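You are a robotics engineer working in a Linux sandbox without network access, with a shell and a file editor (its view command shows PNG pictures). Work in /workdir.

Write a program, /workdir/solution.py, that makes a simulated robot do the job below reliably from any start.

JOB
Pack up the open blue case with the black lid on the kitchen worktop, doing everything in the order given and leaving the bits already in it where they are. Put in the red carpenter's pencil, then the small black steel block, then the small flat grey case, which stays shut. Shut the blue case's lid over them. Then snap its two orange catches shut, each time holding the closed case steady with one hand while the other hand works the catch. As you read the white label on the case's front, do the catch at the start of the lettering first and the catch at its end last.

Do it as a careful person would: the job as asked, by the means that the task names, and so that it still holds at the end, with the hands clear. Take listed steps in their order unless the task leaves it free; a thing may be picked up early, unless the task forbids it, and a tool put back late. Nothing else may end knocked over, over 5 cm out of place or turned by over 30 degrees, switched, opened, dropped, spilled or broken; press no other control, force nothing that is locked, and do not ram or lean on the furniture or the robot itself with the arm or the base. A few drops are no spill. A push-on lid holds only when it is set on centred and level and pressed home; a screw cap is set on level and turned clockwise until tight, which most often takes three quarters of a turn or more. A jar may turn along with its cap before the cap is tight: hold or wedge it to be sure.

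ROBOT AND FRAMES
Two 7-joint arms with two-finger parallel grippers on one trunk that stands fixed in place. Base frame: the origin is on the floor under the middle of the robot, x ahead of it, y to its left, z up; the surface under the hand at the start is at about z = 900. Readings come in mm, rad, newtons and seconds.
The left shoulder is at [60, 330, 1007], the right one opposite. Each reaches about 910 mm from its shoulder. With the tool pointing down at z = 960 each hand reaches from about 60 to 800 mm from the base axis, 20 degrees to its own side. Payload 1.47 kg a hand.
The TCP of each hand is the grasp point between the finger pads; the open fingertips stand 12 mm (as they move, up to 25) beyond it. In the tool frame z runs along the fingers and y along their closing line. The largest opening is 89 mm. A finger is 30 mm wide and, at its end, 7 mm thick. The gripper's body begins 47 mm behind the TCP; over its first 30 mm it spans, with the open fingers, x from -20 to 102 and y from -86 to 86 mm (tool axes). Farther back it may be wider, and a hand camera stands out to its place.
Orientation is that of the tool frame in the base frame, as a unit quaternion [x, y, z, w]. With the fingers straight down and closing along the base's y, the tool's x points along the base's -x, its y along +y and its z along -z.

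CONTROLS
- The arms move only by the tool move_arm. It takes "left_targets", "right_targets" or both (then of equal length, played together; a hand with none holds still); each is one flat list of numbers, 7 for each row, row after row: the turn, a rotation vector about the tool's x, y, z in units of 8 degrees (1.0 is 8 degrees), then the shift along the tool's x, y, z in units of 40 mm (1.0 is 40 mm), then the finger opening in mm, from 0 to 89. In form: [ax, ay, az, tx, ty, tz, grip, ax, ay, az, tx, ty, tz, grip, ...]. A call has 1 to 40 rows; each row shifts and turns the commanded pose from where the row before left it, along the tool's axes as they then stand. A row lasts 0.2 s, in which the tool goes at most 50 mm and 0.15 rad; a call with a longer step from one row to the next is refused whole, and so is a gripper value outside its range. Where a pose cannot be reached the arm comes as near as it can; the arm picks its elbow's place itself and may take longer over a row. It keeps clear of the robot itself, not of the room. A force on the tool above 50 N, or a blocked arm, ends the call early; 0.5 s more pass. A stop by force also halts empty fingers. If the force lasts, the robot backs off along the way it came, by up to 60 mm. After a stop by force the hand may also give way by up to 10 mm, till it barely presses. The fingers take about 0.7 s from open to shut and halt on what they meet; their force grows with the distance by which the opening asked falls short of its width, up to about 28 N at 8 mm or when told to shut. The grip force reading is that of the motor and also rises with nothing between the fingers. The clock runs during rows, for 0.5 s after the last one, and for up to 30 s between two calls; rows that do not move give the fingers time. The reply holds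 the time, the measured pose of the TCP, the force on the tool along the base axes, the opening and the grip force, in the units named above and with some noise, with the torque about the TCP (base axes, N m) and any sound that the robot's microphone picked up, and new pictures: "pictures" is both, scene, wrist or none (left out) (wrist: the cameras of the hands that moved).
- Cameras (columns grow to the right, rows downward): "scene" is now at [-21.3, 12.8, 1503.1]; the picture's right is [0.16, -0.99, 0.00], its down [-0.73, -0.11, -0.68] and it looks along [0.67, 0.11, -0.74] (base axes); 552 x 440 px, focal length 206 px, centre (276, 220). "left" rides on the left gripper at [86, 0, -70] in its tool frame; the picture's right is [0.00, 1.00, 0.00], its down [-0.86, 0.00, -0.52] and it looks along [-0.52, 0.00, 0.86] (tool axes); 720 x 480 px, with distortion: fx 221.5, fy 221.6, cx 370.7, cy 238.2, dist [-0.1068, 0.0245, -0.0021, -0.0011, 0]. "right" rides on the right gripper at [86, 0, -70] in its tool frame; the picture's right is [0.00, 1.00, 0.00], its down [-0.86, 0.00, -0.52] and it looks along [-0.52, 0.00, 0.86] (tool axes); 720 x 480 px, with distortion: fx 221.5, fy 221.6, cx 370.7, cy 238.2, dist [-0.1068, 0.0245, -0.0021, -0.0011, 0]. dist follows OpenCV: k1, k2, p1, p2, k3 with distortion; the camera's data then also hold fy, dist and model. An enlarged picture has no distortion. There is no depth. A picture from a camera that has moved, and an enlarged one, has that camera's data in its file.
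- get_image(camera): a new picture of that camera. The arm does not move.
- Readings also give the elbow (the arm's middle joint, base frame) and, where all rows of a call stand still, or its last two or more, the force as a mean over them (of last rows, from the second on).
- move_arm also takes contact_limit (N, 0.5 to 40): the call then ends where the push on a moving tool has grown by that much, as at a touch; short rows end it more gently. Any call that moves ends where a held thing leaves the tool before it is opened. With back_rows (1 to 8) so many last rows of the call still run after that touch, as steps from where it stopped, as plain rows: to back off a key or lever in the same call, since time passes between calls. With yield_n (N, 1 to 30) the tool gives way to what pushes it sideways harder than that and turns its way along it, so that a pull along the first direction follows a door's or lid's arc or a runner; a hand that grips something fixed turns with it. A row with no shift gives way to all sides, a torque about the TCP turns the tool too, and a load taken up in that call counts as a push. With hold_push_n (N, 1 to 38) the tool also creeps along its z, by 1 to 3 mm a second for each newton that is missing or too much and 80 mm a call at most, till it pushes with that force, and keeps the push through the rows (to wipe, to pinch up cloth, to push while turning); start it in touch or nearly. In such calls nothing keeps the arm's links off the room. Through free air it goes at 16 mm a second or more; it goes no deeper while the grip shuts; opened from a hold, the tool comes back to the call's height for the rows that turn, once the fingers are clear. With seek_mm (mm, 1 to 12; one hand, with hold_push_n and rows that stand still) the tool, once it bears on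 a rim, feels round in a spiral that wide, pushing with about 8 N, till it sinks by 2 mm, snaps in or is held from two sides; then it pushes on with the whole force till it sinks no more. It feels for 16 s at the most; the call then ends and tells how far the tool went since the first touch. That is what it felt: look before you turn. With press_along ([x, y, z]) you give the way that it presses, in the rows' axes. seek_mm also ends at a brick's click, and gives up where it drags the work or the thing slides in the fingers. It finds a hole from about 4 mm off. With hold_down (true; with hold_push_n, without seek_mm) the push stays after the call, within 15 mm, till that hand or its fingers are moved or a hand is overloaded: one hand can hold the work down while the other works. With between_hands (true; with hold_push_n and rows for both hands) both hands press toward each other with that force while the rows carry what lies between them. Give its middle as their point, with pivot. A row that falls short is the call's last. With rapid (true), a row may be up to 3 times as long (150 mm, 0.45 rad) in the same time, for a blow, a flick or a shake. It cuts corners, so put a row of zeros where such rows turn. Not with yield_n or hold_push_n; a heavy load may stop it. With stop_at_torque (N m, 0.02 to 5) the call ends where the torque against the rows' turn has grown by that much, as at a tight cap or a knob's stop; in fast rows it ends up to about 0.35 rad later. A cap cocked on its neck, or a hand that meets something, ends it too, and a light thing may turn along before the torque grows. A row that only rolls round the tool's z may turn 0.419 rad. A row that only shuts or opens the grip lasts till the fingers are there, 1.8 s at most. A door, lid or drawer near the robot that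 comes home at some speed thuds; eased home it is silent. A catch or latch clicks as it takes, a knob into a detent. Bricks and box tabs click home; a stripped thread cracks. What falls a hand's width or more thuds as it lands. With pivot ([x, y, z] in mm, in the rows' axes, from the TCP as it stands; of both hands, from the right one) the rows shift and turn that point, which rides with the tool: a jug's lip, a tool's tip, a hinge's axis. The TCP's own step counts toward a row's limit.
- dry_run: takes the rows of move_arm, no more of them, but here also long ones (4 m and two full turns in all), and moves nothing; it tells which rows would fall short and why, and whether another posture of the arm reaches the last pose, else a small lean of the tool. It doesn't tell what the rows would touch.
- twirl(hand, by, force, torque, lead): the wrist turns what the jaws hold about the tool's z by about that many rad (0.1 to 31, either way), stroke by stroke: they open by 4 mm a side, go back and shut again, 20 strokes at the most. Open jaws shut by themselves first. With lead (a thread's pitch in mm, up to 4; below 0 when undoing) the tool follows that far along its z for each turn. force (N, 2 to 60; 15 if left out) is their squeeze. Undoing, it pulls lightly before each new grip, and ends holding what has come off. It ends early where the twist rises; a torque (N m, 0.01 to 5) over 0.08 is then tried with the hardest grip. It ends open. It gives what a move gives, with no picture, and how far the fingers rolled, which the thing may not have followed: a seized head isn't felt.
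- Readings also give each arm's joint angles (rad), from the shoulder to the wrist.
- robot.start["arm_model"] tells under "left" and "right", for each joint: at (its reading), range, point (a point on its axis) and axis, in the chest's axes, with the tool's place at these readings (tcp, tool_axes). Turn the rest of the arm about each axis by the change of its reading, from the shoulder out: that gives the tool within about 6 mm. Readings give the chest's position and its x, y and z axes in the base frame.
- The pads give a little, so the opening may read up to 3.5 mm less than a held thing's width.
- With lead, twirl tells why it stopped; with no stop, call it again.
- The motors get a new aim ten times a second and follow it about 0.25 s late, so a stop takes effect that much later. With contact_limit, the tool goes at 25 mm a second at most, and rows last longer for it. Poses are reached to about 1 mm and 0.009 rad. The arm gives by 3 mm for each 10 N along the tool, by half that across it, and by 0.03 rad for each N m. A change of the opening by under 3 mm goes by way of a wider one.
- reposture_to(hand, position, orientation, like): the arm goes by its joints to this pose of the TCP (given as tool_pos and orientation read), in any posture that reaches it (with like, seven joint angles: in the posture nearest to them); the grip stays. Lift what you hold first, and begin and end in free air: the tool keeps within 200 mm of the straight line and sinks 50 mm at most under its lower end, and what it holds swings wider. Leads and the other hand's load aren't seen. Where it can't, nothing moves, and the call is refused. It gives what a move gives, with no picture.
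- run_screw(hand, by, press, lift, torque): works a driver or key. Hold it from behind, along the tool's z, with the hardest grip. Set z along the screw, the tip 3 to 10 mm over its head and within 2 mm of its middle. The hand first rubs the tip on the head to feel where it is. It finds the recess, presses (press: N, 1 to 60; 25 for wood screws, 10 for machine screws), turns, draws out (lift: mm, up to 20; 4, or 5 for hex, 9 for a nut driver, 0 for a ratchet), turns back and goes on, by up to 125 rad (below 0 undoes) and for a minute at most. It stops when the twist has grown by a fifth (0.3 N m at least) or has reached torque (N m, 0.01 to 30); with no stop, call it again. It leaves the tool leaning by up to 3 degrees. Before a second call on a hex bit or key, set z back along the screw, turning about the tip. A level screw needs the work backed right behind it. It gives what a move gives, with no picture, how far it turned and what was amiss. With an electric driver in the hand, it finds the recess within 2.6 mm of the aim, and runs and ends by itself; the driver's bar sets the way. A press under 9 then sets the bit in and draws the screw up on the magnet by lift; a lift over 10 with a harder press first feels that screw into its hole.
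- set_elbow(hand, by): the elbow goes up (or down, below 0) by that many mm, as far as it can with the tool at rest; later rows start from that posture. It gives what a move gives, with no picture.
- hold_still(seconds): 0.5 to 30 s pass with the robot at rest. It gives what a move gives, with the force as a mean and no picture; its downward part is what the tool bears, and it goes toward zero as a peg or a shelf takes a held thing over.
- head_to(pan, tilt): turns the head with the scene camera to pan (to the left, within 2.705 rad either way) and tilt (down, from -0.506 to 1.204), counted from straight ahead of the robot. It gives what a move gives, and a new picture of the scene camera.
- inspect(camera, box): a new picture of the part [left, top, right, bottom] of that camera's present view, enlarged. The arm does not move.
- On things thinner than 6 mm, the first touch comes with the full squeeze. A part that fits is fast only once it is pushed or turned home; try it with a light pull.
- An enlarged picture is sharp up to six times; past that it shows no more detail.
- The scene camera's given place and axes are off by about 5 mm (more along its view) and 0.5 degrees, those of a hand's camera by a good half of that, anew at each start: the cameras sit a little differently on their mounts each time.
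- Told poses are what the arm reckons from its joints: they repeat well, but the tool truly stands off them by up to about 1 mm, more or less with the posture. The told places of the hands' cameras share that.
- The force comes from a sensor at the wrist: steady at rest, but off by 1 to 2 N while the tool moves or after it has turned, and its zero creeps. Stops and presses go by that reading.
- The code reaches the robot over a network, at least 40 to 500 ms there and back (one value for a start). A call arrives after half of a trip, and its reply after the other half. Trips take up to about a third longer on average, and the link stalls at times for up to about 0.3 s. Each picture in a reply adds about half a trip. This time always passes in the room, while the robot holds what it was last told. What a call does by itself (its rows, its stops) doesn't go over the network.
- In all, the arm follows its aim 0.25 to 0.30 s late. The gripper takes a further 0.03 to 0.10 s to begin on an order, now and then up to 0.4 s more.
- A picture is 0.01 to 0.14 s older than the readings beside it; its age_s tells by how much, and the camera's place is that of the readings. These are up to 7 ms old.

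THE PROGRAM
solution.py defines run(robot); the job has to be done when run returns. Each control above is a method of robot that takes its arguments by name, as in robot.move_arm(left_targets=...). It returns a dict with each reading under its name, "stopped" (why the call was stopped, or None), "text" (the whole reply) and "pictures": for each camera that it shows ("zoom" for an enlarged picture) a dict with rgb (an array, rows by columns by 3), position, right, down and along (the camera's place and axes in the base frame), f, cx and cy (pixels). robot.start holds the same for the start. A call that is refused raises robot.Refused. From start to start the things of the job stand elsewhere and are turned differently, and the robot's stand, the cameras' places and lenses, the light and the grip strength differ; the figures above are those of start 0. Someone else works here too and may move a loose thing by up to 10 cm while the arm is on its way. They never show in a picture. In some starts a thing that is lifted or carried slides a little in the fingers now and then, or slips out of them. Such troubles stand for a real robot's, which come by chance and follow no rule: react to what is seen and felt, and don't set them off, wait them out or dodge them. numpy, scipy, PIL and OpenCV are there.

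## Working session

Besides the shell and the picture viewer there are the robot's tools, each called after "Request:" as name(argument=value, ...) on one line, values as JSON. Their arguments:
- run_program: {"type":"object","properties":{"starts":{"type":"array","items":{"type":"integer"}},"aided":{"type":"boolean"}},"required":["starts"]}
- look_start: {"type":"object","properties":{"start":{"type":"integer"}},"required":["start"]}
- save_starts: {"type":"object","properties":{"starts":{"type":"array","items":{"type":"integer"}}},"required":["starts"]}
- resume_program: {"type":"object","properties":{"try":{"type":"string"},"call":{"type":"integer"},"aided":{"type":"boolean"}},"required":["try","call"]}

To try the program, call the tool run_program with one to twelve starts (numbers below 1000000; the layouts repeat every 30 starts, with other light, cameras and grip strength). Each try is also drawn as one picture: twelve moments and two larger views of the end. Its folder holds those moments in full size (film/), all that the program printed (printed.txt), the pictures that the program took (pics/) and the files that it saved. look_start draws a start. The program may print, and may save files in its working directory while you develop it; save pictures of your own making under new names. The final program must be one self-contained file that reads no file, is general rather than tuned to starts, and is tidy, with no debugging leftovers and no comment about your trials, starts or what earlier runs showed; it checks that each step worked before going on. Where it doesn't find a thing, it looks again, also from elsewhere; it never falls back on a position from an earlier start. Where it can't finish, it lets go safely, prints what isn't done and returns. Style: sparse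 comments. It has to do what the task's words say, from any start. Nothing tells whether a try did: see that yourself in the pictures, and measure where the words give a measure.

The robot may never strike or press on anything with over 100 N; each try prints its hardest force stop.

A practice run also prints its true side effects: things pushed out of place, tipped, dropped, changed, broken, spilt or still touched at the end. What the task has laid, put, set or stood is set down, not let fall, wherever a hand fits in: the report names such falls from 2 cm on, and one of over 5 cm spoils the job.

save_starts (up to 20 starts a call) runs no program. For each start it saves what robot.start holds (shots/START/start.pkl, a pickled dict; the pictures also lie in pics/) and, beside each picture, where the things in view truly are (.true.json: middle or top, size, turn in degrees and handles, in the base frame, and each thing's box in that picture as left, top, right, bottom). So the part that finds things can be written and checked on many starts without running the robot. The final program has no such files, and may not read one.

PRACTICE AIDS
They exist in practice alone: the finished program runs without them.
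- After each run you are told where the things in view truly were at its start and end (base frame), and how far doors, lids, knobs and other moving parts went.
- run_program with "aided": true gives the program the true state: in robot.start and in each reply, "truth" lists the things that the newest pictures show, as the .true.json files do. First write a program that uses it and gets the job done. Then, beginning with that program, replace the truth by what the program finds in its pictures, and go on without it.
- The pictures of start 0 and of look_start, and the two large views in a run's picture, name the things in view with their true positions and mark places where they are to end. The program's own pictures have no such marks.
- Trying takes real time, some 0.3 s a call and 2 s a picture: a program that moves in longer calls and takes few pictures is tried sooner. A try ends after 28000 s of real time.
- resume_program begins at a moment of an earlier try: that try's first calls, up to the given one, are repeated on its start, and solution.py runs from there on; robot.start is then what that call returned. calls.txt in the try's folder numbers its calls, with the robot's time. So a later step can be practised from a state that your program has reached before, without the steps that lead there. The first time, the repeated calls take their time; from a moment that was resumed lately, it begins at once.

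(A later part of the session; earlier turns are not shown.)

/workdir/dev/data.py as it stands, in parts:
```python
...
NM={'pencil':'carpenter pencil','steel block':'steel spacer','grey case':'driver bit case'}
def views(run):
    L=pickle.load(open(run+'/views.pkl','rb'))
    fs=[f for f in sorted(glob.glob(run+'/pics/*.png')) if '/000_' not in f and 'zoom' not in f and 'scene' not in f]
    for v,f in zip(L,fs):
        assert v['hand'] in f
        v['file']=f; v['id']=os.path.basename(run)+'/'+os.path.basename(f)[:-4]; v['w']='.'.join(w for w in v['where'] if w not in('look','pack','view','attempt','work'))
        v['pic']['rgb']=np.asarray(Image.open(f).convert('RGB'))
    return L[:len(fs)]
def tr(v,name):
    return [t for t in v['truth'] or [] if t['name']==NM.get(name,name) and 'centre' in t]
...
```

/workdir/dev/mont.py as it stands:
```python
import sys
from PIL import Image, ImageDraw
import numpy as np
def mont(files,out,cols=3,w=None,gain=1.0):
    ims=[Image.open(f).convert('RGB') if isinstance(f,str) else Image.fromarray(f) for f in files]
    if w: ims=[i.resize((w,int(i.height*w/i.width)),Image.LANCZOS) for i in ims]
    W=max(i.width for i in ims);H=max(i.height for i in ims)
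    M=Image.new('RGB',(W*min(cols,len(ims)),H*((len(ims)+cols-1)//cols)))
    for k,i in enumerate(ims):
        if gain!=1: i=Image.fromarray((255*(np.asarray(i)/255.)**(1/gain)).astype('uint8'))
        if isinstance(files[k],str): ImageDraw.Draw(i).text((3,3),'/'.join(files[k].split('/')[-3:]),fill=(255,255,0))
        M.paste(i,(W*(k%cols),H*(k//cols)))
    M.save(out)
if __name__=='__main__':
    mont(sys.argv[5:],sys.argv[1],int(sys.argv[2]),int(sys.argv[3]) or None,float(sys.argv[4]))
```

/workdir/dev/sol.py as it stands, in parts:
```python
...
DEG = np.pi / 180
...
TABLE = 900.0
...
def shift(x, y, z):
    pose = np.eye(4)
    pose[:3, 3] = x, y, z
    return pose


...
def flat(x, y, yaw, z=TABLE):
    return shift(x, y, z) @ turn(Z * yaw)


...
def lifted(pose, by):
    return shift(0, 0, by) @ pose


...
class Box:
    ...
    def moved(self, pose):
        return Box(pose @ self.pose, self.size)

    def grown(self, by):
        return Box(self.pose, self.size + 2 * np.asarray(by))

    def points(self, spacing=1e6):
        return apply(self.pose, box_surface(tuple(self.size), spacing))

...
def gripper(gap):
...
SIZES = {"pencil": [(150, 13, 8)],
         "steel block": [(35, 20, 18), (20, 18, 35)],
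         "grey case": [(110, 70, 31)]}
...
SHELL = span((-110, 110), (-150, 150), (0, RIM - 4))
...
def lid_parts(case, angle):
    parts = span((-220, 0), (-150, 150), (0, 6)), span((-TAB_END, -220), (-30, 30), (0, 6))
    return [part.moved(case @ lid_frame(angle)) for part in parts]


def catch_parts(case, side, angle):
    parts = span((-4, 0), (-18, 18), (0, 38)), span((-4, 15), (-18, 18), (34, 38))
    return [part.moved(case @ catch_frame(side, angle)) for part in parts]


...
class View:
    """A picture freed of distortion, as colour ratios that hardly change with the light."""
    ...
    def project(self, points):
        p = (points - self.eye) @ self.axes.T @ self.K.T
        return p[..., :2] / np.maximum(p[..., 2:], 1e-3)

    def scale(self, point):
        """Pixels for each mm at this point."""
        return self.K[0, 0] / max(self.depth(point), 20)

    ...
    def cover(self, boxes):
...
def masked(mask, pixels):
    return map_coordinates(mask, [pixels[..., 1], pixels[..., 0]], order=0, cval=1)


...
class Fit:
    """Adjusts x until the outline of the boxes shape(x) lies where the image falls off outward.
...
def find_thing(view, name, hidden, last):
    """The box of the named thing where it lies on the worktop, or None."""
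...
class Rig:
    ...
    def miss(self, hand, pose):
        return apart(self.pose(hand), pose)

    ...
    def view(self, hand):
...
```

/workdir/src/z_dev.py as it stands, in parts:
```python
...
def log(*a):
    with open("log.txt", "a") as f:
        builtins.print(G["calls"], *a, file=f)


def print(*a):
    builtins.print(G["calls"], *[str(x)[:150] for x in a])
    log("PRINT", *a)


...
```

Request:
run_program(starts=[15,16,23,28,22,8], aided=true)

```text
start 15: the program ran to its end; ended at 427 s after 189 calls; force stops 0; side effects: none; picture: runs/011_start15/film.png
truly, at the start (base frame, mm): carpenter pencil middle [565.0, 170.0, 904.0], turned -106.0 degrees; boring bit case top [407.0, 0.0, 905.0], turned -90.0 degrees; steel spacer middle [495.0, -222.0, 909.0], turned 38.0 degrees; driver bit case middle [385.0, -292.0, 911.0], turned 67.0 degrees; boring bit case lid middle [529.0, 0.0, 1085.0], turned to 95.0 degrees (shut 0.0, open 105.0); boring bit case middle [407.0, 0.0, 935.0], turned -90.0 degrees; left case catch middle [275.0, 96.0, 966.0], turned to 45.0 degrees (shut 0.0, open 80.0); right case catch middle [275.0, -96.0, 966.0], turned to 45.0 degrees (shut 0.0, open 80.0); screw clamp middle [599.0, 288.0, 1471.0], turned -90.0 degrees; work glove middle [643.0, -249.0, 1463.0]; boring bit middle [352.0, 59.0, 916.0], turned -86.0 degrees; clamp pad middle [628.0, 288.0, 1455.0], slid to 0.1 (shut -12.0, open 8.0); boring bit middle [407.0, 59.0, 916.0], turned -88.0 degrees; boring bit middle [351.0, -61.0, 916.0], turned -92.0 degrees; driver bit case lid middle [385.0, -292.0, 929.0], turned to -0.0 degrees (shut 0.0, open 105.0); boring bit middle [462.0, 59.0, 916.0], turned -91.0 degrees
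truly, at the end (base frame, mm): boring bit case lid middle [406.0, -6.0, 977.0], turned to -0.0 degrees (shut 0.0, open 105.0); boring bit case middle [408.0, -6.0, 935.0], turned -88.0 degrees; left case catch middle [290.0, 86.0, 973.0], turned to -0.0 degrees (shut 0.0, open 80.0); right case catch middle [297.0, -106.0, 973.0], turned to 0.1 degrees (shut 0.0, open 80.0); screw clamp middle [599.0, 288.0, 1471.0], turned -90.0 degrees; clamp pad middle [628.0, 288.0, 1455.0], slid to 0.1 (shut -12.0, open 8.0); work glove middle [643.0, -249.0, 1463.0]
truly, parts that move: boring bit case lid turns from 0 (shut) to 105 (open) degrees: 95 at the start, -0 to 95.1 on the way, -0 at the end; left case catch turns from 0 (shut) to 80 (open) degrees: 45 at the start, 0 to 45.2 on the way, -0 at the end; right case catch turns from 0 (shut) to 80 (open) degrees: 45 at the start, 0.1 to 55.3 on the way, 0.1 at the end; clamp pad slides from -12 (shut) to 8 (open) mm: 0.1 at the start, 0.1 to 0.1 on the way, 0.1 at the end; driver bit case lid turns from 0 (shut) to 105 (open) degrees: -0 at the start, -0 to -0 on the way, -0 at the end; driver bit case catch turns from 0 (shut) to 80 (open) degrees: -0 at the start, -0 to -0 on the way, -0 at the end
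30 the steel block was not where it had been seen
38 the steel block was not where it had been seen
46 the steel block was not where it had been seen
52 the steel block was not where it had been seen
60 the steel block was not where it had been seen
69 the steel block was not where it had been seen
137 the left catch did not take
168 the right catch did not take
189 The case is packed and latched.

start 16: the program ran to its end; ended at 314 s after 135 calls; force stops 0; side effects: none; picture: runs/011_start16/film.png
truly, at the start (base frame, mm): carpenter pencil middle [654.0, 289.0, 904.0], turned 7.0 degrees; boring bit case top [656.0, 100.0, 905.0], turned -90.0 degrees; steel spacer middle [503.0, -83.0, 909.0], turned -28.0 degrees; driver bit case middle [652.0, -231.0, 911.0], turned 111.0 degrees; boring bit case lid middle [778.0, 100.0, 1085.0], turned to 95.0 degrees (shut 0.0, open 105.0); boring bit case middle [656.0, 100.0, 935.0], turned -90.0 degrees; left case catch middle [524.0, 196.0, 966.0], turned to 45.0 degrees (shut 0.0, open 80.0); right case catch middle [524.0, 4.0, 966.0], turned to 45.0 degrees (shut 0.0, open 80.0); work glove middle [643.0, -149.0, 1463.0]
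truly, at the end (base frame, mm): boring bit case lid middle [656.0, 100.0, 977.0], turned to -0.0 degrees (shut 0.0, open 105.0); boring bit case middle [657.0, 100.0, 935.0], turned -90.0 degrees; left case catch middle [543.0, 195.0, 973.0], turned to -0.0 degrees (shut 0.0, open 80.0); right case catch middle [543.0, 3.0, 973.0], turned to 0.0 degrees (shut 0.0, open 80.0); screw clamp middle [599.0, 388.0, 1471.0], turned -90.0 degrees; clamp pad middle [629.0, 388.0, 1455.0], slid to 0.1 (shut -12.0, open 8.0); clamp arm middle [591.0, 388.0, 1499.0], slid to 0.0 (shut -31.0, open 55.0)
truly, parts that move: boring bit case lid turns from 0 (shut) to 105 (open) degrees: 95 at the start, -0 to 95.1 on the way, -0 at the end; left case catch turns from 0 (shut) to 80 (open) degrees: 45 at the start, 0 to 45.2 on the way, -0 at the end; right case catch turns from 0 (shut) to 80 (open) degrees: 45 at the start, 0 to 47.4 on the way, 0 at the end; driver bit case lid turns from 0 (shut) to 105 (open) degrees: -0 at the start, -0 to -0 on the way, -0 at the end; driver bit case catch turns from 0 (shut) to 80 (open) degrees: -0 at the start, -0 to -0 on the way, -0 at the end; dishwasher start button slides from 0 (shut) to 4 (open) mm: -0 at the start, -0 to -0 on the way, -0 at the end; clamp pad slides from -12 (shut) to 8 (open) mm: 0.1 at the start, 0.1 to 0.1 on the way, 0.1 at the end; clamp arm slides from -31 (shut) to 55 (open) mm: 0 at the start, 0 to 0 on the way, 0 at the end
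135 The case is packed and latched.

start 23: the program ran to its end; ended at 335 s after 160 calls; force stops 0; side effects: none; picture: runs/011_start23/film.png
truly, at the start (base frame, mm): carpenter pencil middle [454.0, 407.0, 904.0], turned 112.0 degrees; boring bit case top [440.0, 100.0, 905.0], turned -90.0 degrees; steel spacer middle [548.0, -105.0, 909.0], turned 131.0 degrees; driver bit case middle [449.0, -199.0, 911.0], turned -113.0 degrees; boring bit case lid middle [562.0, 100.0, 1085.0], turned to 95.0 degrees (shut 0.0, open 105.0); boring bit case middle [440.0, 100.0, 935.0], turned -90.0 degrees; left case catch middle [308.0, 196.0, 966.0], turned to 45.0 degrees (shut 0.0, open 80.0); right case catch middle [308.0, 4.0, 966.0], turned to 45.0 degrees (shut 0.0, open 80.0); driver bit case catch middle [415.0, -184.0, 928.0], turned to -0.0 degrees (shut 0.0, open 80.0); work glove middle [693.0, -149.0, 1463.0]; boring bit middle [385.0, 159.0, 916.0], turned -86.0 degrees; boring bit middle [384.0, 39.0, 916.0], turned -92.0 degrees; driver bit case lid middle [449.0, -199.0, 929.0], turned to -0.0 degrees (shut 0.0, open 105.0); boring bit middle [440.0, 40.0, 916.0], turned -92.0 degrees; boring bit middle [440.0, 159.0, 916.0], turned -88.0 degrees; screw clamp middle [649.0, 388.0, 1471.0], turned -90.0 degrees
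truly, at the end (base frame, mm): boring bit case lid middle [441.0, 94.0, 977.0], turned to -0.0 degrees (shut 0.0, open 105.0); boring bit case middle [443.0, 94.0, 935.0], turned -88.0 degrees; left case catch middle [326.0, 186.0, 973.0], turned to -0.0 degrees (shut 0.0, open 80.0); right case catch middle [332.0, -5.0, 973.0], turned to 0.1 degrees (shut 0.0, open 80.0); screw clamp middle [649.0, 388.0, 1471.0], turned -90.0 degrees
truly, parts that move: boring bit case lid turns from 0 (shut) to 105 (open) degrees: 95 at the start, -0 to 95.1 on the way, -0 at the end; left case catch turns from 0 (shut) to 80 (open) degrees: 45 at the start, 0 to 45.1 on the way, -0 at the end; right case catch turns from 0 (shut) to 80 (open) degrees: 45 at the start, 0.1 to 55.8 on the way, 0.1 at the end; driver bit case catch turns from 0 (shut) to 80 (open) degrees: -0 at the start, -0 to -0 on the way, -0 at the end; driver bit case lid turns from 0 (shut) to 105 (open) degrees: -0 at the start, -0 to -0 on the way, -0 at the end; dishwasher start button slides from 0 (shut) to 4 (open) mm: -0 at the start, -0 to -0 on the way, -0 at the end
38 the right hand was stopped: stopped in row 8 (right hand): the held thing left the tool; the commanded pose is now the measured one
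125 the right catch did not take
138 the right catch did not take
160 The case is packed and latched.

start 28: the program ran to its end; ended at 369 s after 157 calls; force stops 0; side effects: none; picture: runs/011_start28/film.png
truly, at the start (base frame, mm): carpenter pencil middle [795.0, 75.0, 904.0], turned -179.0 degrees; boring bit case top [640.0, -144.0, 905.0], turned -90.0 degrees; steel spacer middle [549.0, -505.0, 909.0], turned -166.0 degrees; driver bit case middle [640.0, -523.0, 911.0], turned -122.0 degrees; boring bit case lid middle [762.0, -144.0, 1085.0], turned to 95.0 degrees (shut 0.0, open 105.0); boring bit case middle [640.0, -144.0, 935.0], turned -90.0 degrees; left case catch middle [508.0, -48.0, 966.0], turned to 45.0 degrees (shut 0.0, open 80.0); right case catch middle [508.0, -240.0, 966.0], turned to 45.0 degrees (shut 0.0, open 80.0)
truly, at the end (base frame, mm): boring bit case lid middle [640.0, -144.0, 977.0], turned to -0.0 degrees (shut 0.0, open 105.0); boring bit case middle [641.0, -144.0, 935.0], turned -90.0 degrees; left case catch middle [527.0, -48.0, 973.0], turned to -0.0 degrees (shut 0.0, open 80.0); right case catch middle [527.0, -240.0, 973.0], turned to 0.0 degrees (shut 0.0, open 80.0); screw clamp middle [699.0, 338.0, 1471.0], turned -90.0 degrees
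truly, parts that move: boring bit case lid turns from 0 (shut) to 105 (open) degrees: 95 at the start, -0 to 95.1 on the way, -0 at the end; left case catch turns from 0 (shut) to 80 (open) degrees: 45 at the start, 0 to 45.2 on the way, -0 at the end; right case catch turns from 0 (shut) to 80 (open) degrees: 45 at the start, 0 to 45.3 on the way, 0 at the end; driver bit case catch turns from 0 (shut) to 80 (open) degrees: -0 at the start, -0 to -0 on the way, -0 at the end; driver bit case lid turns from 0 (shut) to 105 (open) degrees: -0 at the start, -0 to -0 on the way, -0 at the end; clamp arm slides from -31 (shut) to 55 (open) mm: 0 at the start, 0 to 0 on the way, 0 at the end
57 the right hand was stopped: stopped in row 12 (right hand): the held thing left the tool; the commanded pose is now the measured one
157 The case is packed and latched.

start 22: the program ran to its end; ended at 348 s after 129 calls; force stops 0; side effects: none; picture: runs/011_start22/film.png
truly, at the start (base frame, mm): carpenter pencil middle [411.0, 339.0, 904.0], turned 52.0 degrees; boring bit case top [640.0, 158.0, 905.0], turned -90.0 degrees; steel spacer middle [405.0, -48.0, 909.0], turned -35.0 degrees; driver bit case middle [636.0, -204.0, 911.0], turned -59.0 degrees; boring bit case lid middle [762.0, 158.0, 1085.0], turned to 95.0 degrees (shut 0.0, open 105.0); boring bit case middle [640.0, 158.0, 935.0], turned -90.0 degrees; left case catch middle [508.0, 254.0, 966.0], turned to 45.0 degrees (shut 0.0, open 80.0); right case catch middle [508.0, 62.0, 966.0], turned to 45.0 degrees (shut 0.0, open 80.0)
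truly, at the end (base frame, mm): carpenter pencil middle [610.0, 165.0, 909.0], turned 90.0 degrees; boring bit case top [640.0, 158.0, 905.0], turned -90.0 degrees; steel spacer middle [405.0, -48.0, 909.0], turned -35.0 degrees; driver bit case middle [636.0, -204.0, 911.0], turned -59.0 degrees; boring bit case lid middle [762.0, 158.0, 1085.0], turned to 95.1 degrees (shut 0.0, open 105.0); boring bit case middle [640.0, 158.0, 935.0], turned -90.0 degrees; left case catch middle [508.0, 254.0, 966.0], turned to 45.0 degrees (shut 0.0, open 80.0); right case catch middle [508.0, 62.0, 966.0], turned to 45.0 degrees (shut 0.0, open 80.0); driver bit case catch middle [604.0, -223.0, 928.0], turned to -0.0 degrees (shut 0.0, open 80.0); boring bit middle [585.0, 217.0, 916.0], turned -86.0 degrees; driver bit case lid middle [636.0, -204.0, 929.0], turned to -0.0 degrees (shut 0.0, open 105.0); boring bit middle [640.0, 217.0, 916.0], turned -88.0 degrees; screw clamp middle [699.0, 338.0, 1471.0], turned -90.0 degrees; boring bit middle [695.0, 217.0, 916.0], turned -91.0 degrees; boring bit middle [584.0, 97.0, 916.0], turned -92.0 degrees
truly, parts that move: boring bit case lid turns from 0 (shut) to 105 (open) degrees: 95 at the start, 95 to 95.1 on the way, 95.1 at the end; left case catch turns from 0 (shut) to 80 (open) degrees: 45 at the start, 45 to 45 on the way, 45 at the end; right case catch turns from 0 (shut) to 80 (open) degrees: 45 at the start, 45 to 45 on the way, 45 at the end; driver bit case catch turns from 0 (shut) to 80 (open) degrees: -0 at the start, -0 to -0 on the way, -0 at the end; driver bit case lid turns from 0 (shut) to 105 (open) degrees: -0 at the start, -0 to -0 on the way, -0 at the end; dishwasher start button slides from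 0 (shut) to 4 (open) mm: -0 at the start, -0 to -0 on the way, -0 at the end
31 the steel block was not where it had been seen
37 the steel block was not where it had been seen
43 the steel block was not where it had been seen
49 the steel block was not where it had been seen
72 the steel block was not where it had been seen
97 the steel block was not where it had been seen
128 the steel block was not found
129 Not done: put in the steel block, put in the grey case, shut the lid, snap the left catch, snap the right catch

start 8: the program ran to its end; ended at 380 s after 176 calls; force stops 0; side effects: none; picture: runs/011_start8/film.png
truly, at the start (base frame, mm): carpenter pencil middle [586.0, 331.0, 904.0], turned 49.0 degrees; boring bit case top [512.0, -107.0, 905.0], turned -93.0 degrees; steel spacer middle [361.0, -257.0, 909.0], turned -66.0 degrees; driver bit case middle [532.0, -375.0, 911.0], turned -102.0 degrees; boring bit case lid middle [634.0, -114.0, 1085.0], turned to 95.0 degrees (shut 0.0, open 105.0); boring bit case middle [512.0, -107.0, 935.0], turned -93.0 degrees; left case catch middle [386.0, -3.0, 966.0], turned to 45.0 degrees (shut 0.0, open 80.0); right case catch middle [375.0, -195.0, 966.0], turned to 45.0 degrees (shut 0.0, open 80.0); screw clamp middle [599.0, 338.0, 1471.0], turned -90.0 degrees; work glove middle [643.0, -199.0, 1463.0]; boring bit middle [461.0, -45.0, 916.0], turned -89.0 degrees; clamp pad middle [629.0, 338.0, 1455.0], slid to 0.1 (shut -12.0, open 8.0)
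truly, at the end (base frame, mm): boring bit case lid middle [512.0, -107.0, 977.0], turned to -0.0 degrees (shut 0.0, open 105.0); boring bit case middle [513.0, -107.0, 935.0], turned -93.0 degrees; left case catch middle [405.0, -5.0, 973.0], turned to -0.0 degrees (shut 0.0, open 80.0); right case catch middle [394.0, -196.0, 973.0], turned to 0.0 degrees (shut 0.0, open 80.0); screw clamp middle [599.0, 338.0, 1471.0], turned -90.0 degrees; clamp pad middle [629.0, 338.0, 1455.0], slid to 0.1 (shut -12.0, open 8.0)
truly, parts that move: boring bit case lid turns from 0 (shut) to 105 (open) degrees: 95 at the start, -0 to 95.1 on the way, -0 at the end; left case catch turns from 0 (shut) to 80 (open) degrees: 45 at the start, 0 to 45.1 on the way, -0 at the end; right case catch turns from 0 (shut) to 80 (open) degrees: 45 at the start, 0 to 45.2 on the way, 0 at the end; clamp pad slides from -12 (shut) to 8 (open) mm: 0.1 at the start, 0.1 to 0.1 on the way, 0.1 at the end; driver bit case catch turns from 0 (shut) to 80 (open) degrees: -0 at the start, -0 to -0 on the way, -0 at the end; driver bit case lid turns from 0 (shut) to 105 (open) degrees: -0 at the start, -0 to -0 on the way, -0 at the end
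51 the fingers missed the steel block
75 the blue case was not seen
95 the right hand was stopped: stopped in row 16 (right hand): the held thing left the tool; the commanded pose is now the measured one
176 The case is packed and latched.
```

```bash
cd /workdir; for s in 15 22 8; do echo == $s; grep -E "^[0-9]+ (look|plan|inside|PRINT|time|bits|catch|drag)" runs/011_start$s/log.txt | grep -v "look_down.arrive\|not where" | sed 's/lid 95//; s/  */ /g; s/True/T/' | cut -c1-150 | head -24; done
```

```text
== 15
4 look survey left case T m0.84 s0.64 [ 2.2 -1.7 -0.3] | pen [-1.9 0.5 0.5] | ste [504.7 574.4 76.7] 3.1s
6 look survey right case T m0.89 s0.69 [ 2.2 -1.7 -0.3] | gre [ 0.4 6.2 -0. ] 0.4s
8 bits (53, -96, 90) (-3, -94, 90) (51, 24, 90) (-1, 24, 93) (-54, 25, 93) (-57, -94, 90)
8 plan pencil [568.8 181.3 904. ] 75 left (2, -14, 32, 20, 1) 12.2 3.0 12.9
11 look approach left case False m0.00 s0.42 [ 1.1 0.4 -0. ] | pen [-0.9 -0.8 -0.3] 0.1s
11 plan pencil [567.2 180.7 904. ] 74 left (2, -14, 32, 20, 1) 11.2 3.0 12.9
18 look put.arrive left case T m0.87 s0.51 [-0.7 1.3 -0.1] 0.1s
27 inside pencil 1.06 [-31.3 -28.5 9. ]
27 plan steel block [539.1 541.3 909. ] 115 left (0, 0, 0, 22, 2) 36.0 3.1 1.8
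30 look approach left case False m0.00 s0.09 [1.1 0.3 0. ] | ste lost 3.3s
33 look search.look_at left case False m0.00 s0.32 [1.1 0.3 0. ] | ste [546.2 584.9 -45.3] 2.6s
33 plan steel block [565.3 575.1 917.5] 173 left (2, 0, 0, 22, 2) 36.0 7.7 0.0
36 look approach left case False m0.00 s0.12 [1.1 0.3 0. ] | ste [601.5 552.5 6.9] 2.9s
36 plan steel block [628.9 583.7 917.5] 45 left (0, 0, 0, 22, 2) 36.0 7.0 0.0
38 look approach left case False m0.00 s0.00 [1.1 0.3 0. ] | ste lost 1.6s
41 look search.look_at left case False m0.00 s0.23 [1.1 0.3 0. ] | ste [586.3 580.2 -79.6] 1.9s
41 plan steel block [599.8 596.1 917.5] 138 left (0, 0, 0, 22, 2) 36.0 7.0 0.0
44 look approach left case False m0.00 s0.41 [1.1 0.3 0. ] | ste [583.2 639.9 75.7] 1.9s
44 plan steel block [560.6 641.3 917.5] 114 left (0, 0, 0, 22, 2) 36.0 7.7 0.0
46 look approach left case False m0.00 s0.00 [1.1 0.3 0. ] | ste lost 3.2s
49 look search.look_at left case False m0.00 s0.19 [1.1 0.3 0. ] | ste [586.1 624.1 10.3] 1.6s
49 plan steel block [572.6 630.7 917.5] 48 left (0, 0, 0, 22, 2) 36.0 7.7 0.0
52 look approach left case False m0.00 s0.00 [1.1 0.3 0. ] | ste lost 1.6s
55 look search.look_at left case False m0.00 s0.20 [1.1 0.3 0. ] | ste [589.7 610.2 52.2] 1.6s
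== 22
4 look survey left case T m0.96 s0.90 [-0.7 -1.5 -0. ] | pen [ 0.3 0.2 -0.8] | ste [-2.9 4.6 -3.8] 4.0s
6 look survey right case False m0.20 s0.70 [-0.7 -1.5 -0. ] | gre [1. 9.3 0.4] 0.9s
8 bits (51, 24, 90) (52, -96, 90) (-1, 24, 93) (-3, -93, 90) (-57, -95, 90) (-54, 25, 93)
8 plan pencil [404.8 331.5 904. ] 51 left (0, 0, 0, 20, 1) 37.3 3.7 0.5
11 look approach left case False m0.00 s0.32 [ 0.9 0.5 -0.2] | pen [-0.6 0.6 -0.7] 0.2s
11 plan pencil [404. 331. 904.] 51 left (0, 0, 0, 20, 1) 37.8 3.7 0.5
18 look put.arrive left case T m1.00 s0.40 [ 0.1 0.8 -0.3] 0.1s
27 inside pencil 1.17 [-32. -1. 9.]
27 plan steel block [405.3 -42.6 909. ] 141 right (0, 0, 24, 22, 2) 50.6 2.8 8.4
31 look approach right case False m0.00 s0.25 [ 0.6 0.4 -0.2] | ste lost 1.6s
34 look search.look_at right case T m0.98 s0.47 [ 0.6 0.4 -0.2] | ste [ 1.3 -262.1 -65.2] 2.5s
34 plan steel block [ 255.7 -263.4 909. ] 80 right (0, 0, 24, 22, 2) 267.2 2.8 8.4
37 look approach right case False m0.00 s0.00 [ 0.6 0.4 -0.2] | ste lost 1.0s
40 look search.look_at right case False m0.00 s0.32 [ 0.6 0.4 -0.2] | ste [1.2 0.9 3.3] 2.3s
40 plan steel block [406.5 -48. 909. ] 148 right (0, 0, 24, 22, 2) 51.3 2.8 8.4
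43 look approach right case False m0.00 s0.21 [ 0.6 0.4 -0.2] | ste lost 1.9s
46 look search.look_at right case T m0.79 s0.47 [ 0.6 0.4 -0.2] | ste [ 4.4 -266.4 -69. ] 2.4s
46 plan steel block [ 255.8 -268.7 909. ] -104 right (0, 0, 24, 22, 2) 225.3 2.8 8.4
49 look approach right case False m0.00 s0.00 [ 0.6 0.4 -0.2] | ste lost 1.2s
52 look search.look_at right case False m0.00 s0.33 [ 0.6 0.4 -0.2] 1.4s
54 inside steel block 0 None
57 look search.look_at left case T m0.90 s0.89 [-0.1 -1.3 -0.2] 2.6s
60 look search.look_at right case False m0.00 s0.35 [-0.1 -1.3 -0.2] | gre [1.2 2.4 0.2] 1.3s
63 look search.look_at left case T m0.99 s0.48 [-0.1 -1.3 -0.2] 3.6s
== 8
4 look survey left case T m1.00 s0.44 [-1.2 -1.1 -0.8] | pen [-1.3 -0.5 -0.1] 2.8s
6 look survey right case T m0.97 s0.92 [-1.2 -1.1 -0.8] | gre [-2.2 0.2 0.7] 1.5s
8 bits (52, -96, 90) (-3, -94, 90) (51, 24, 90) (0, 25, 93) (-57, -94, 90) (-53, 26, 93)
8 plan pencil [579. 322.1 904. ] 49 left (0, 0, 0, 20, 1) 37.1 4.6 0.0
11 look approach left case False m0.00 s0.11 [ 0.4 -2.1 -0.5] | pen [-0.3 0.2 -0.1] 1.0s
11 plan pencil [579.1 323.4 904. ] 49 left (0, 0, 0, 20, 1) 37.1 4.6 0.0
19 look put.arrive left case T m0.91 s0.44 [ 2.9 -3.5 -0.6] 0.1s
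28 inside pencil 1.08 [-26.5 -7. 9. ]
31 inside steel block 0 None
34 look search.look_at left case False m0.00 s0.38 [ 0.5 1.7 -0.4] 2.3s
37 look search.look_at right case T m1.00 s0.74 [ 0.5 1.7 -0.4] | gre [-0.1 10.5 -2.7] 0.6s
40 look search.look_at left case T m0.83 s0.56 [ 0.5 1.7 -0.4] 2.0s
43 look search.look_at right case T m1.00 s0.93 [ 1.5 3.2 -0.5] | ste [-1.2 2.8 -2. ] 1.2s
43 plan steel block [ 363.1 -254.8 909. ] 112 right (3, 0, 16, 22, 2) 10.4 7.0 7.0
46 look approach right case False m0.00 s0.27 [ 1.5 3.2 -0.5] | ste [-0.3 1.3 1.7] | gre [-0.4 -1.9 -0. ] 1.9s
46 plan steel block [ 362. -256.2 909. ] 116 right (3, 0, 16, 22, 2) 13.4 7.0 7.0
51 PRINT the fingers missed the steel block
56 look search.look_at right case T m0.78 s0.64 [ 1.5 3.2 -0.5] | ste [-0.7 1.1 0.3] | gre [-2.5 0.2 -0.3] 1.9s
56 plan steel block [ 338.7 -223.9 909. ] 116 right (3, 0, 16, 22, 2) 18.7 7.0 7.0
59 look approach right case False m0.00 s0.37 [ 1.5 3.2 -0.5] | ste [-0.7 0.9 0.4] | gre [-0.9 2.6 -2.1] 3.6s
59 plan steel block [ 338.5 -224. 909. ] 116 right (3, 0, 16, 22, 2) 18.9 7.0 7.0
65 look put.arrive right case False m0.00 s0.46 [ 1.5 3.2 -0.5] 0.1s
67 look put.arrive right case T m1.00 s0.92 [ 0.7 2.7 -0.4] 0.1s
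69 look put.arrive right case False m0.00 s0.46 [ 0.7 2.7 -0.4] 0.1s
```

```bash
cd /workdir; grep -E "lower_lid|snap|catch|PRINT" runs/011_start23/log.txt | sed 's/ | q.*//; s/shut_lid.//; s/stopped in row//; s/the commanded pose.*//; s/ move//' | cut -c1-130 | head -50
```

```text
38 PRINT the right hand was stopped:  8 (right hand): the held thing left the tool; 
81 lower_lid.travel right 182.2 9 [343.1, -179.9, 1100.8] F [-0.9, 0.3, -0.7] gap 88.8 
82 lower_lid.arrive.travel left 188.1 25 [548.0, 315.3, 1163.3] F [-0.2, 0.6, -0.3] gap 88.8 
83 look lower_lid.arrive right case True m0.97 s0.68 lid 95 [ 1.5 -0.1 -0.3] 0.1s
84 lower_lid right 190.0 2 [343.2, -179.5, 1101.0] F [-1.2, 0.3, -0.6] gap 0.0 
85 lower_lid left 193.6 15 [571.7, 249.1, 1153.0] F [0.2, 0.2, 0.2] gap 88.8 
86 lower_lid left 199.4 26 [396.8, 249.2, 1066.1] F [0.4, -0.2, -1.1] gap 36.0 
87 lower_lid.travel right 202.9 14 [284.2, 54.0, 1044.1] F [-1.0, 0.6, -0.1] gap 0.0 
88 lower_lid right 205.1 8 [318.9, 92.2, 1054.8] F [-1.3, 0.5, -0.2] gap 0.0 
89 lower_lid left 207.0 6 [386.4, 250.9, 1044.6] F [0.7, 0.4, 0.6] gap 35.5 
90 lower_lid left 208.6 5 [362.5, 315.7, 1054.4] F [0.0, 0.2, 0.5] gap 49.5 
91 lower_lid right 212.0 14 [300.7, 91.8, 979.8] F [-2.3, 0.8, -0.3] gap 0.0 
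92 lower_lid right 214.6 10 [300.7, 93.2, 953.0] F [-1.5, 1.9, 0.3] gap 0.0 
93 lower_lid right 216.8 8 [267.8, 52.5, 1022.7] F [-1.1, 0.1, -0.6] gap 0.0 
98 snap.arrive.travel right 227.2 6 [387.8, 7.0, 1044.9] F [0.0, -0.1, 0.2] gap 0.0 
99 look snap.arrive right case True m0.89 s0.51 lid 0 [ 3.   0.1 -0.2] 0.2s
100 snap right 228.6 3 [389.3, 7.2, 1018.3] F [0.3, 0.0, 0.1] gap 0.0 
101 snap right 231.1 12 [389.3, 7.0, 1005.8] F [-0.1, -0.1, 0.4] gap 0.0 STOP  10 (right hand): the force on the tool changed by a
102 snap right 232.7 5 [389.5, 7.2, 1005.7] F [-6.6, -7.2, 20.9] gap 0.0 
103 snap.travel left 236.0 9 [241.8, 196.2, 1053.8] F [0.0, -0.2, 0.2] gap 0.0 
104 catch left 60 [45.1]
105 snap left 238.3 8 [257.4, 196.2, 983.9] F [-0.1, -0.3, 0.2] gap 0.0 
106 snap left 240.5 7 [276.5, 196.1, 984.1] F [-0.1, -0.6, -0.1] gap 0.0 
107 snap left 241.7 3 [281.8, 196.6, 988.9] F [-1.1, 0.3, -0.6] gap 0.0 
108 snap left 242.9 3 [287.0, 197.2, 991.9] F [-0.9, -0.3, 0.2] gap 0.0 
109 snap left 243.7 1 [289.7, 197.2, 992.8] F [0.1, 0.1, -0.2] gap 0.0 heard: click 
110 snap left 246.3 10 [240.5, 195.6, 1054.4] F [0.1, 0.0, -0.1] gap 0.0 
111 catch left 5 [0.1]
112 snap right 248.0 5 [389.2, 6.8, 1051.8] F [-0.3, -0.1, 0.1] gap 0.0 
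113 snap right 249.0 2 [390.2, 8.0, 1063.7] F [-0.1, -0.1, -0.5] gap 0.0 
114 snap.park.travel right 252.3 13 [398.8, -419.9, 1150.9] F [-0.8, 0.9, -0.7] gap 0.0 
115 snap.arrive.travel left 255.1 7 [383.3, 176.4, 1043.5] F [0.6, 0.4, 0.5] gap 0.0 
116 look snap.arrive left case True m0.87 s0.51 lid 0 [-0.9 -2.2 -0.7] 0.1s
117 snap left 257.2 3 [381.5, 177.0, 1019.3] F [0.2, 0.4, 0.3] gap 0.0 
118 snap left 259.7 12 [381.5, 176.8, 1006.4] F [-0.1, 0.1, 0.9] gap 0.0 STOP  10 (left hand): the force on the tool changed by as
119 snap left 261.3 5 [381.8, 176.6, 1006.2] F [-8.3, 3.3, 19.6] gap 0.0 
120 snap.travel right 265.3 13 [247.0, -25.3, 1053.6] F [-0.6, 0.2, -0.2] gap 0.0 
121 catch right 55 [55.7]
122 snap right 268.4 8 [262.6, -24.3, 984.0] F [-0.5, -0.3, -0.1] gap 0.0 
123 snap right 270.3 7 [273.6, -24.3, 984.4] F [0.0, 0.1, 0.0] gap 0.0 STOP  6 (right hand): the force on the tool changed by as m
124 snap right 272.6 8 [245.6, -24.6, 1053.9] F [-0.3, 0.2, -0.2] gap 0.0 
125 catch right 50 [54.0]
125 PRINT the right catch did not take
127 snap.park.travel right 279.4 13 [400.0, -421.1, 1151.9] F [-0.2, 0.2, -0.3] gap 0.0 
128 snap.arrive.travel left 280.2 1 [380.9, 177.1, 1044.0] F [-0.1, -0.2, 0.1] gap 0.0 
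129 look snap.arrive left case True m0.84 s0.50 lid 0 [-1.5 -1.2 -0.7] 0.2s
130 snap left 281.6 3 [382.7, 175.8, 1019.4] F [0.0, -0.1, -0.4] gap 0.0 
131 snap left 284.0 12 [383.3, 176.5, 1006.5] F [-0.3, 0.6, 0.5] gap 0.0 STOP  9 (left hand): the force on the tool changed by as 
132 snap left 285.6 5 [383.5, 176.5, 1006.3] F [-7.5, 2.9, 19.5] gap 0.0 
133 snap.travel right 289.6 13 [248.3, -26.5, 1053.5] F [0.0, 0.1, -0.1] gap 0.0 
```

```bash
cd /workdir/dev; cat >> data.py <<'E'
def replay(run):
    """The views as the program had them."""
    for v in views(run):
        T=v['tool']
        w=View(v['pic'],T[:3,:3]@np.median(v['offsets'] or [np.zeros(3)],0))
        w.hidden|=w.cover([p.grown(1.5).moved(T) for p in gripper(v['gap'])]+([p.grown(5).moved(v['other'][0]) for p in gripper(v['other'][1])] if 'other' in v else []))
        if v['held']: w.hidden|=w.cover([Box(*v['held']).grown(8).moved(T)])
        t=tr(v,'boring bit case')
        v['C']=flat(*t[0]['centre'][:2],(t[0]['yaw']+90)*DEG) if t else v['case']
        yield v,w
def pick(run,call):
    for v in views(run):
        if v['call']==call: return v['file']
E
cat > show.py <<'E'
import sys,os
from data import *
fs=[pick('../runs/'+a.split(':')[0],int(c)) for a in sys.argv[3:] for c in a.split(':')[1].split(',')]
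os.system(f"python3 mont.py m.png {sys.argv[1]} {sys.argv[2]} 0.8 "+' '.join(fs))
E
python3 show.py 3 600 011_start15:4,6,33 011_start22:31,34,40 011_start8:6,8,65
```

```text
(no output)
```

View /workdir/dev/m.png

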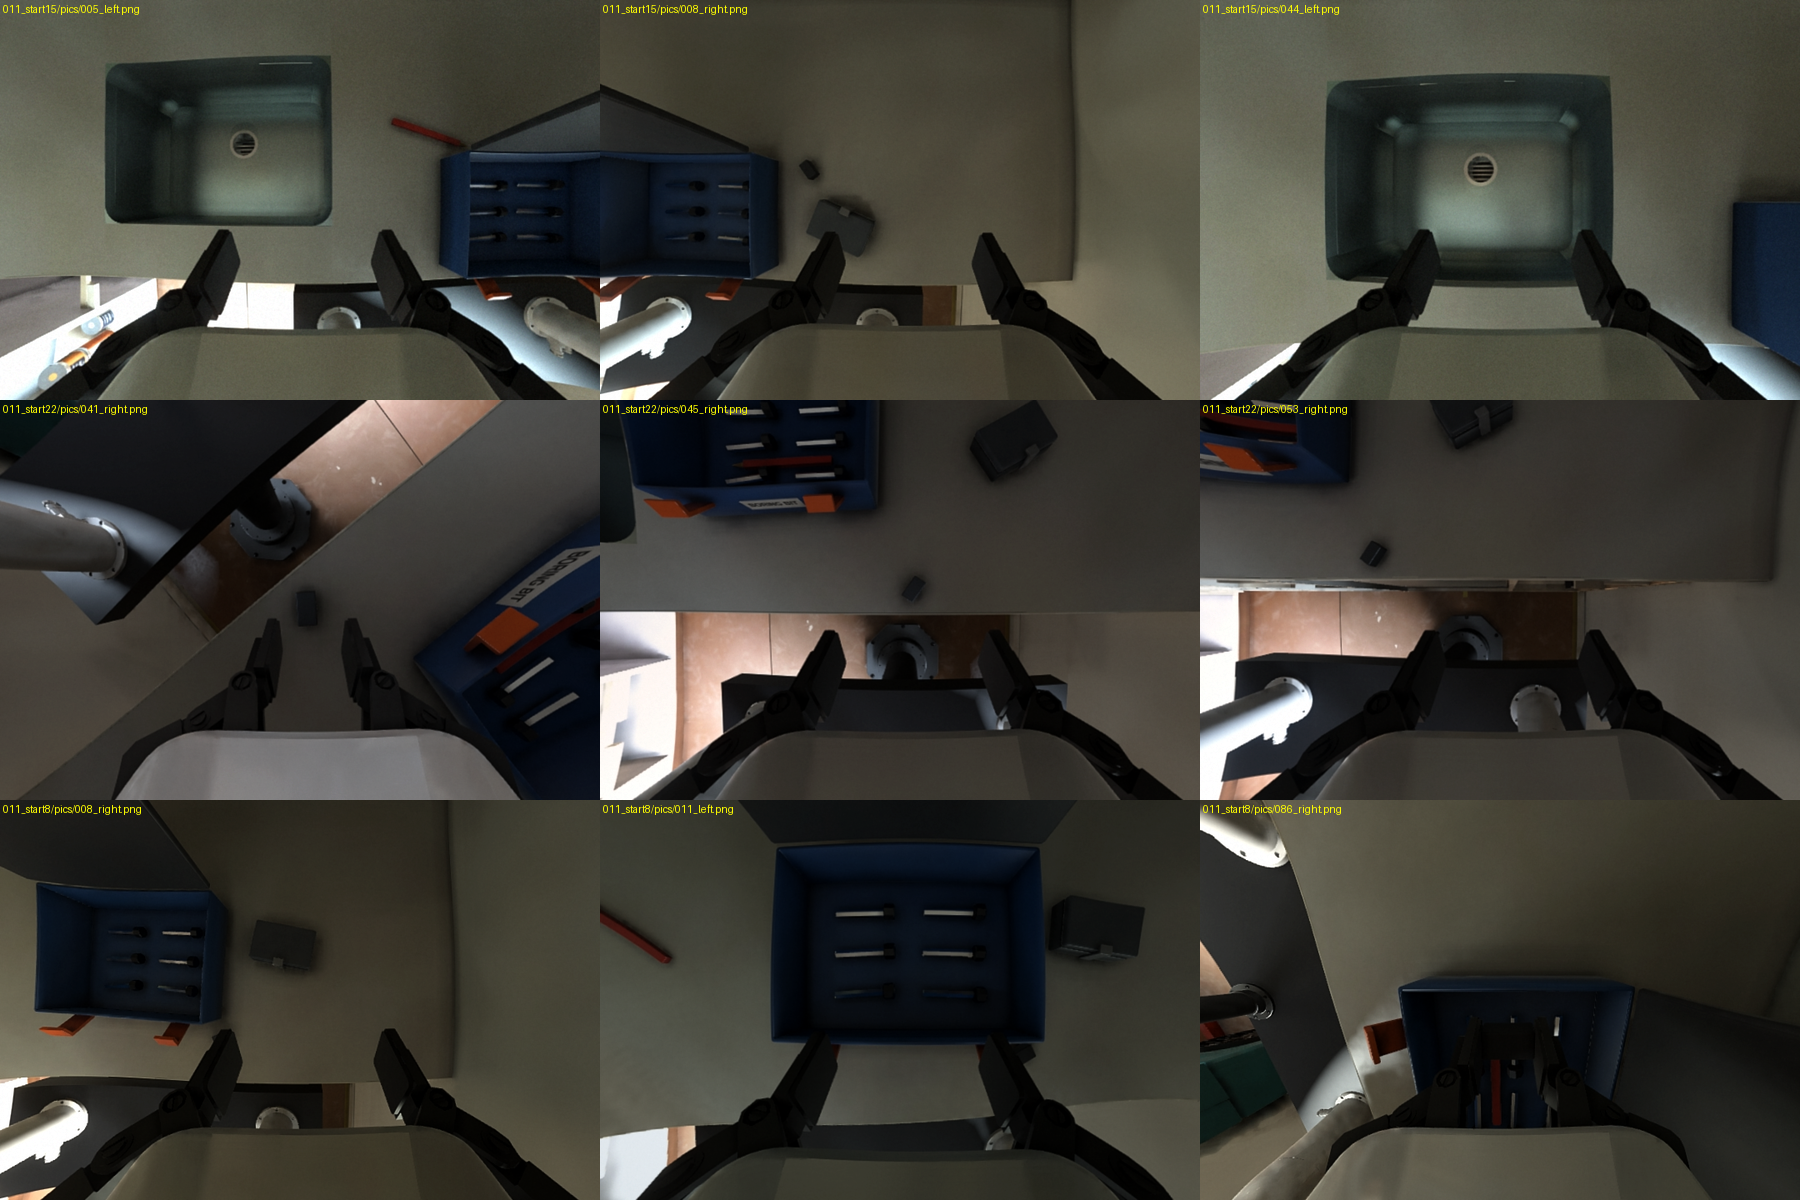

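```bash
cd /workdir/dev; cat > f1.py <<'E'
import sys,sol
from data import *
from multiprocessing import Pool
def work(r):
  rows=[];T={}
  for v,w in (replay if '011_' in r else prepared)(r):
    for n in NM:
        t=tr(v,n)
        if t: T[n]=flat(*t[0]['centre'][:2],t[0]['yaw']*DEG)@shift(-10*(n=='pencil'),0,0)
    C=v['C']
    if v['held'] or len(v['packed'])==3 or v['tool'][2,3]>1250 or C is None: continue
    white=np.median(np.log(v['pic']['rgb'][430:470,280:440].reshape(-1,3)+6.),0)
    hid=w.hidden|w.cover([b.grown(3) for b in [SHELL.moved(C)]+lid_parts(C,95*DEG)+catch_parts(C,'left',.78)+catch_parts(C,'right',.78)])
    for n in reversed(NM):
        if n in v['packed'] or n not in T: continue
        tb=Box(lifted(T[n],SIZES[n][0][2]/2),SIZES[n][0])
        vis=1-masked(hid,w.project(tb.points(8))).mean()
        c=[]
        def ft(view,name,size,guess,hidden):
            fit=Fit(view,view.red if name=="pencil" else view.dark,lambda x:[Box(flat(*x,TABLE+size[2]/2),size)],guess,4+size[1]/6,hidden,least=0.15 if name=="steel block" else 0.1)
            box=fit.boxes[0]
            if fit.match<0.5 or fit.seen<0.5: return 0,None
            inside=view.cover([box.grown(-2)])&~hidden
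            around=view.cover([box.grown([22,22,0])])&~view.cover([box.grown([8,8,0])])&~hidden
            if not inside.any() or not around.any(): return 0,None
            g=np.median(view.log[around],0); i=np.median(view.log[inside],0)-g
            cl=np.percentile(np.abs(view.log[around]-g).max(1),75)
            gr=np.hypot(*np.gradient(cv2.GaussianBlur(view.dark,(0,0),1.5)))[around]
            gw=g-white
            c.append((np.linalg.norm(box.centre[:2]-tb.centre[:2]),fit.match,fit.seen,fit.contrast,i[0]-i[1],i[1],i[2]-i[1],cl,gw[0]-gw[1],gw[1],gw[2]-gw[1],size[2],view.scale(box.centre),np.percentile(gr,90),*box.centre[:2]))
            return 0,None
        sol.fit_thing=ft
        find_thing(w,n,hid,None)
        rows.append((v['id'],v['call'],n,vis,np.linalg.norm(tb.centre-w.eye),np.array(c).reshape(-1,16)))
        hid=hid|w.cover([tb.grown(4)])
  return rows
if __name__=='__main__':
    with Pool(2) as p: R=sum(p.map(work,sys.argv[1:],1),[])
    pickle.dump(R,open('rows.pkl','wb'))
E
cat > f2.py <<'E'
import pickle,numpy as np
np.set_printoptions(precision=2,suppress=True,linewidth=200)
R=pickle.load(open('rows.pkl','rb'))
print('err match seen contr r-g g b-g clut | gr-g gg gb-g | h scale grad')
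for n in ('pencil','steel block','grey case'):
    T=[];F=[];miss=[]
    for i,call,m,vis,d,c in R:
        if m!=n: continue
        ok=c[c[:,0]<15]
        if len(ok): T.append(ok[np.argmax(ok[:,1]*ok[:,3]**.25)])
        elif vis>.85 and d<600: miss.append((i[:11],call,round(d)))
        F+=list(c[c[:,0]>60])
    print(n,len(T),len(F),'missed',miss)
    print(np.percentile(np.array(T)[:,:14],[0,3,50,97,100],axis=0))
    if F: print(np.percentile(np.array(F)[:,:14],[0,10,50,90,100],axis=0))
E
export OMP_NUM_THREADS=1; time python3 f1.py ../runs/011_* ../runs/010_start{2,9} ../runs/009_start0; python3 f2.py
```

```text
err match seen contr r-g g b-g clut | gr-g gg gb-g | h scale grad
pencil 25 0 missed [('011_start22', 11, 182), ('011_start8/', 11, 177)]
[[ 0.25  0.56  0.64  0.44  0.51 -1.   -0.15  0.06 -0.03 -0.54 -0.11  8.    0.63  0.01]
 [ 0.36  0.6   0.69  0.47  0.53 -1.   -0.15  0.06 -0.03 -0.5  -0.08  8.    0.63  0.01]
 [ 1.81  0.97  1.    0.66  0.83 -0.87 -0.07  0.12  0.01 -0.04  0.03  8.    0.8   0.03]
 [ 6.36  1.    1.    0.76  0.98 -0.5   0.04  0.24  0.05  0.47  0.07  8.    1.21  0.05]
 [ 6.96  1.    1.    0.76  0.98 -0.49  0.05  0.34  0.06  0.61  0.08  8.    1.22  0.07]]
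steel block 67 3486 missed []
[[ 0.1   0.52  0.5   0.2  -0.1  -1.57  0.01  0.04 -0.03 -0.79 -0.09 18.    0.63  0.01]
 [ 0.45  0.6   0.57  0.23 -0.1  -1.54  0.01  0.04 -0.03 -0.73 -0.07 18.    0.64  0.01]
 [ 2.54  1.    1.    0.69 -0.03 -1.01  0.06  0.11 -0.    0.04  0.02 18.    0.81  0.02]
 [ 9.87  1.    1.    1.03  0.01 -0.66  0.14  0.21  0.03  0.42  0.07 18.    1.24  0.05]
 [10.68  1.    1.    1.04  0.01 -0.63  0.14  0.22  0.04  0.44  0.07 18.    1.29  0.09]]
[[  61.85    0.5     0.5     0.12   -0.54   -2.59   -0.41    0.03   -0.2    -1.53   -0.23   18.      0.51    0.  ]
 [ 191.35    0.51    0.57    0.2    -0.07   -1.2    -0.11    0.15   -0.09   -0.81   -0.04   18.      0.65    0.02]
 [ 563.4     0.62    1.      0.41    0.02   -0.5     0.01    0.36   -0.03   -0.14    0.05   35.      0.83    0.07]
 [ 870.91    0.83    1.      0.72    0.09   -0.19    0.05    0.96    0.08    0.52    0.13   35.      1.31    0.19]
 [1396.26    1.      1.      1.85    0.83    0.91    0.24    1.8     0.27    1.18    0.21   35.      2.15    0.34]]
grey case 84 536 missed [('009_start0/', 6, 452)]
[[ 0.37  0.59  0.5   0.24 -0.08 -0.71  0.07  0.07 -0.05 -0.62 -0.11 31.    0.64  0.01]
 [ 0.55  0.74  0.56  0.24 -0.08 -0.71  0.08  0.08 -0.04 -0.55 -0.08 31.    0.65  0.01]
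 [ 2.48  0.9   0.99  0.47 -0.07 -0.64  0.11  0.15 -0.   -0.1   0.02 31.    0.89  0.02]
 [ 4.92  0.97  1.    0.58 -0.05 -0.49  0.12  0.24  0.04  0.27  0.05 31.    1.6   0.05]
 [ 5.65  1.    1.    0.62 -0.03 -0.42  0.12  0.31  0.05  0.4   0.06 31.    2.17  0.07]]
[[  62.05    0.5     0.5     0.08   -0.47   -1.82   -0.3     0.07   -0.23   -0.86   -0.18   31.      0.57    0.  ]
 [ 232.34    0.52    0.53    0.13   -0.17   -1.32   -0.03    0.12   -0.12   -0.56   -0.04   31.      0.66    0.01]
 [ 649.5     0.61    0.7     0.39   -0.05   -0.67    0.03    0.57   -0.01    0.21    0.04   31.      0.83    0.04]
 [1008.35    0.8     1.      1.19    0.03   -0.26    0.11    1.03    0.1     0.86    0.12   31.      1.13    0.1 ]
 [1417.16    1.      1.      1.74    0.27    0.27    0.24    1.23    0.24    1.19    0.17   31.      2.01    0.29]]
real	3m12.746s
user	6m17.767s
sys	0m0.826s
```

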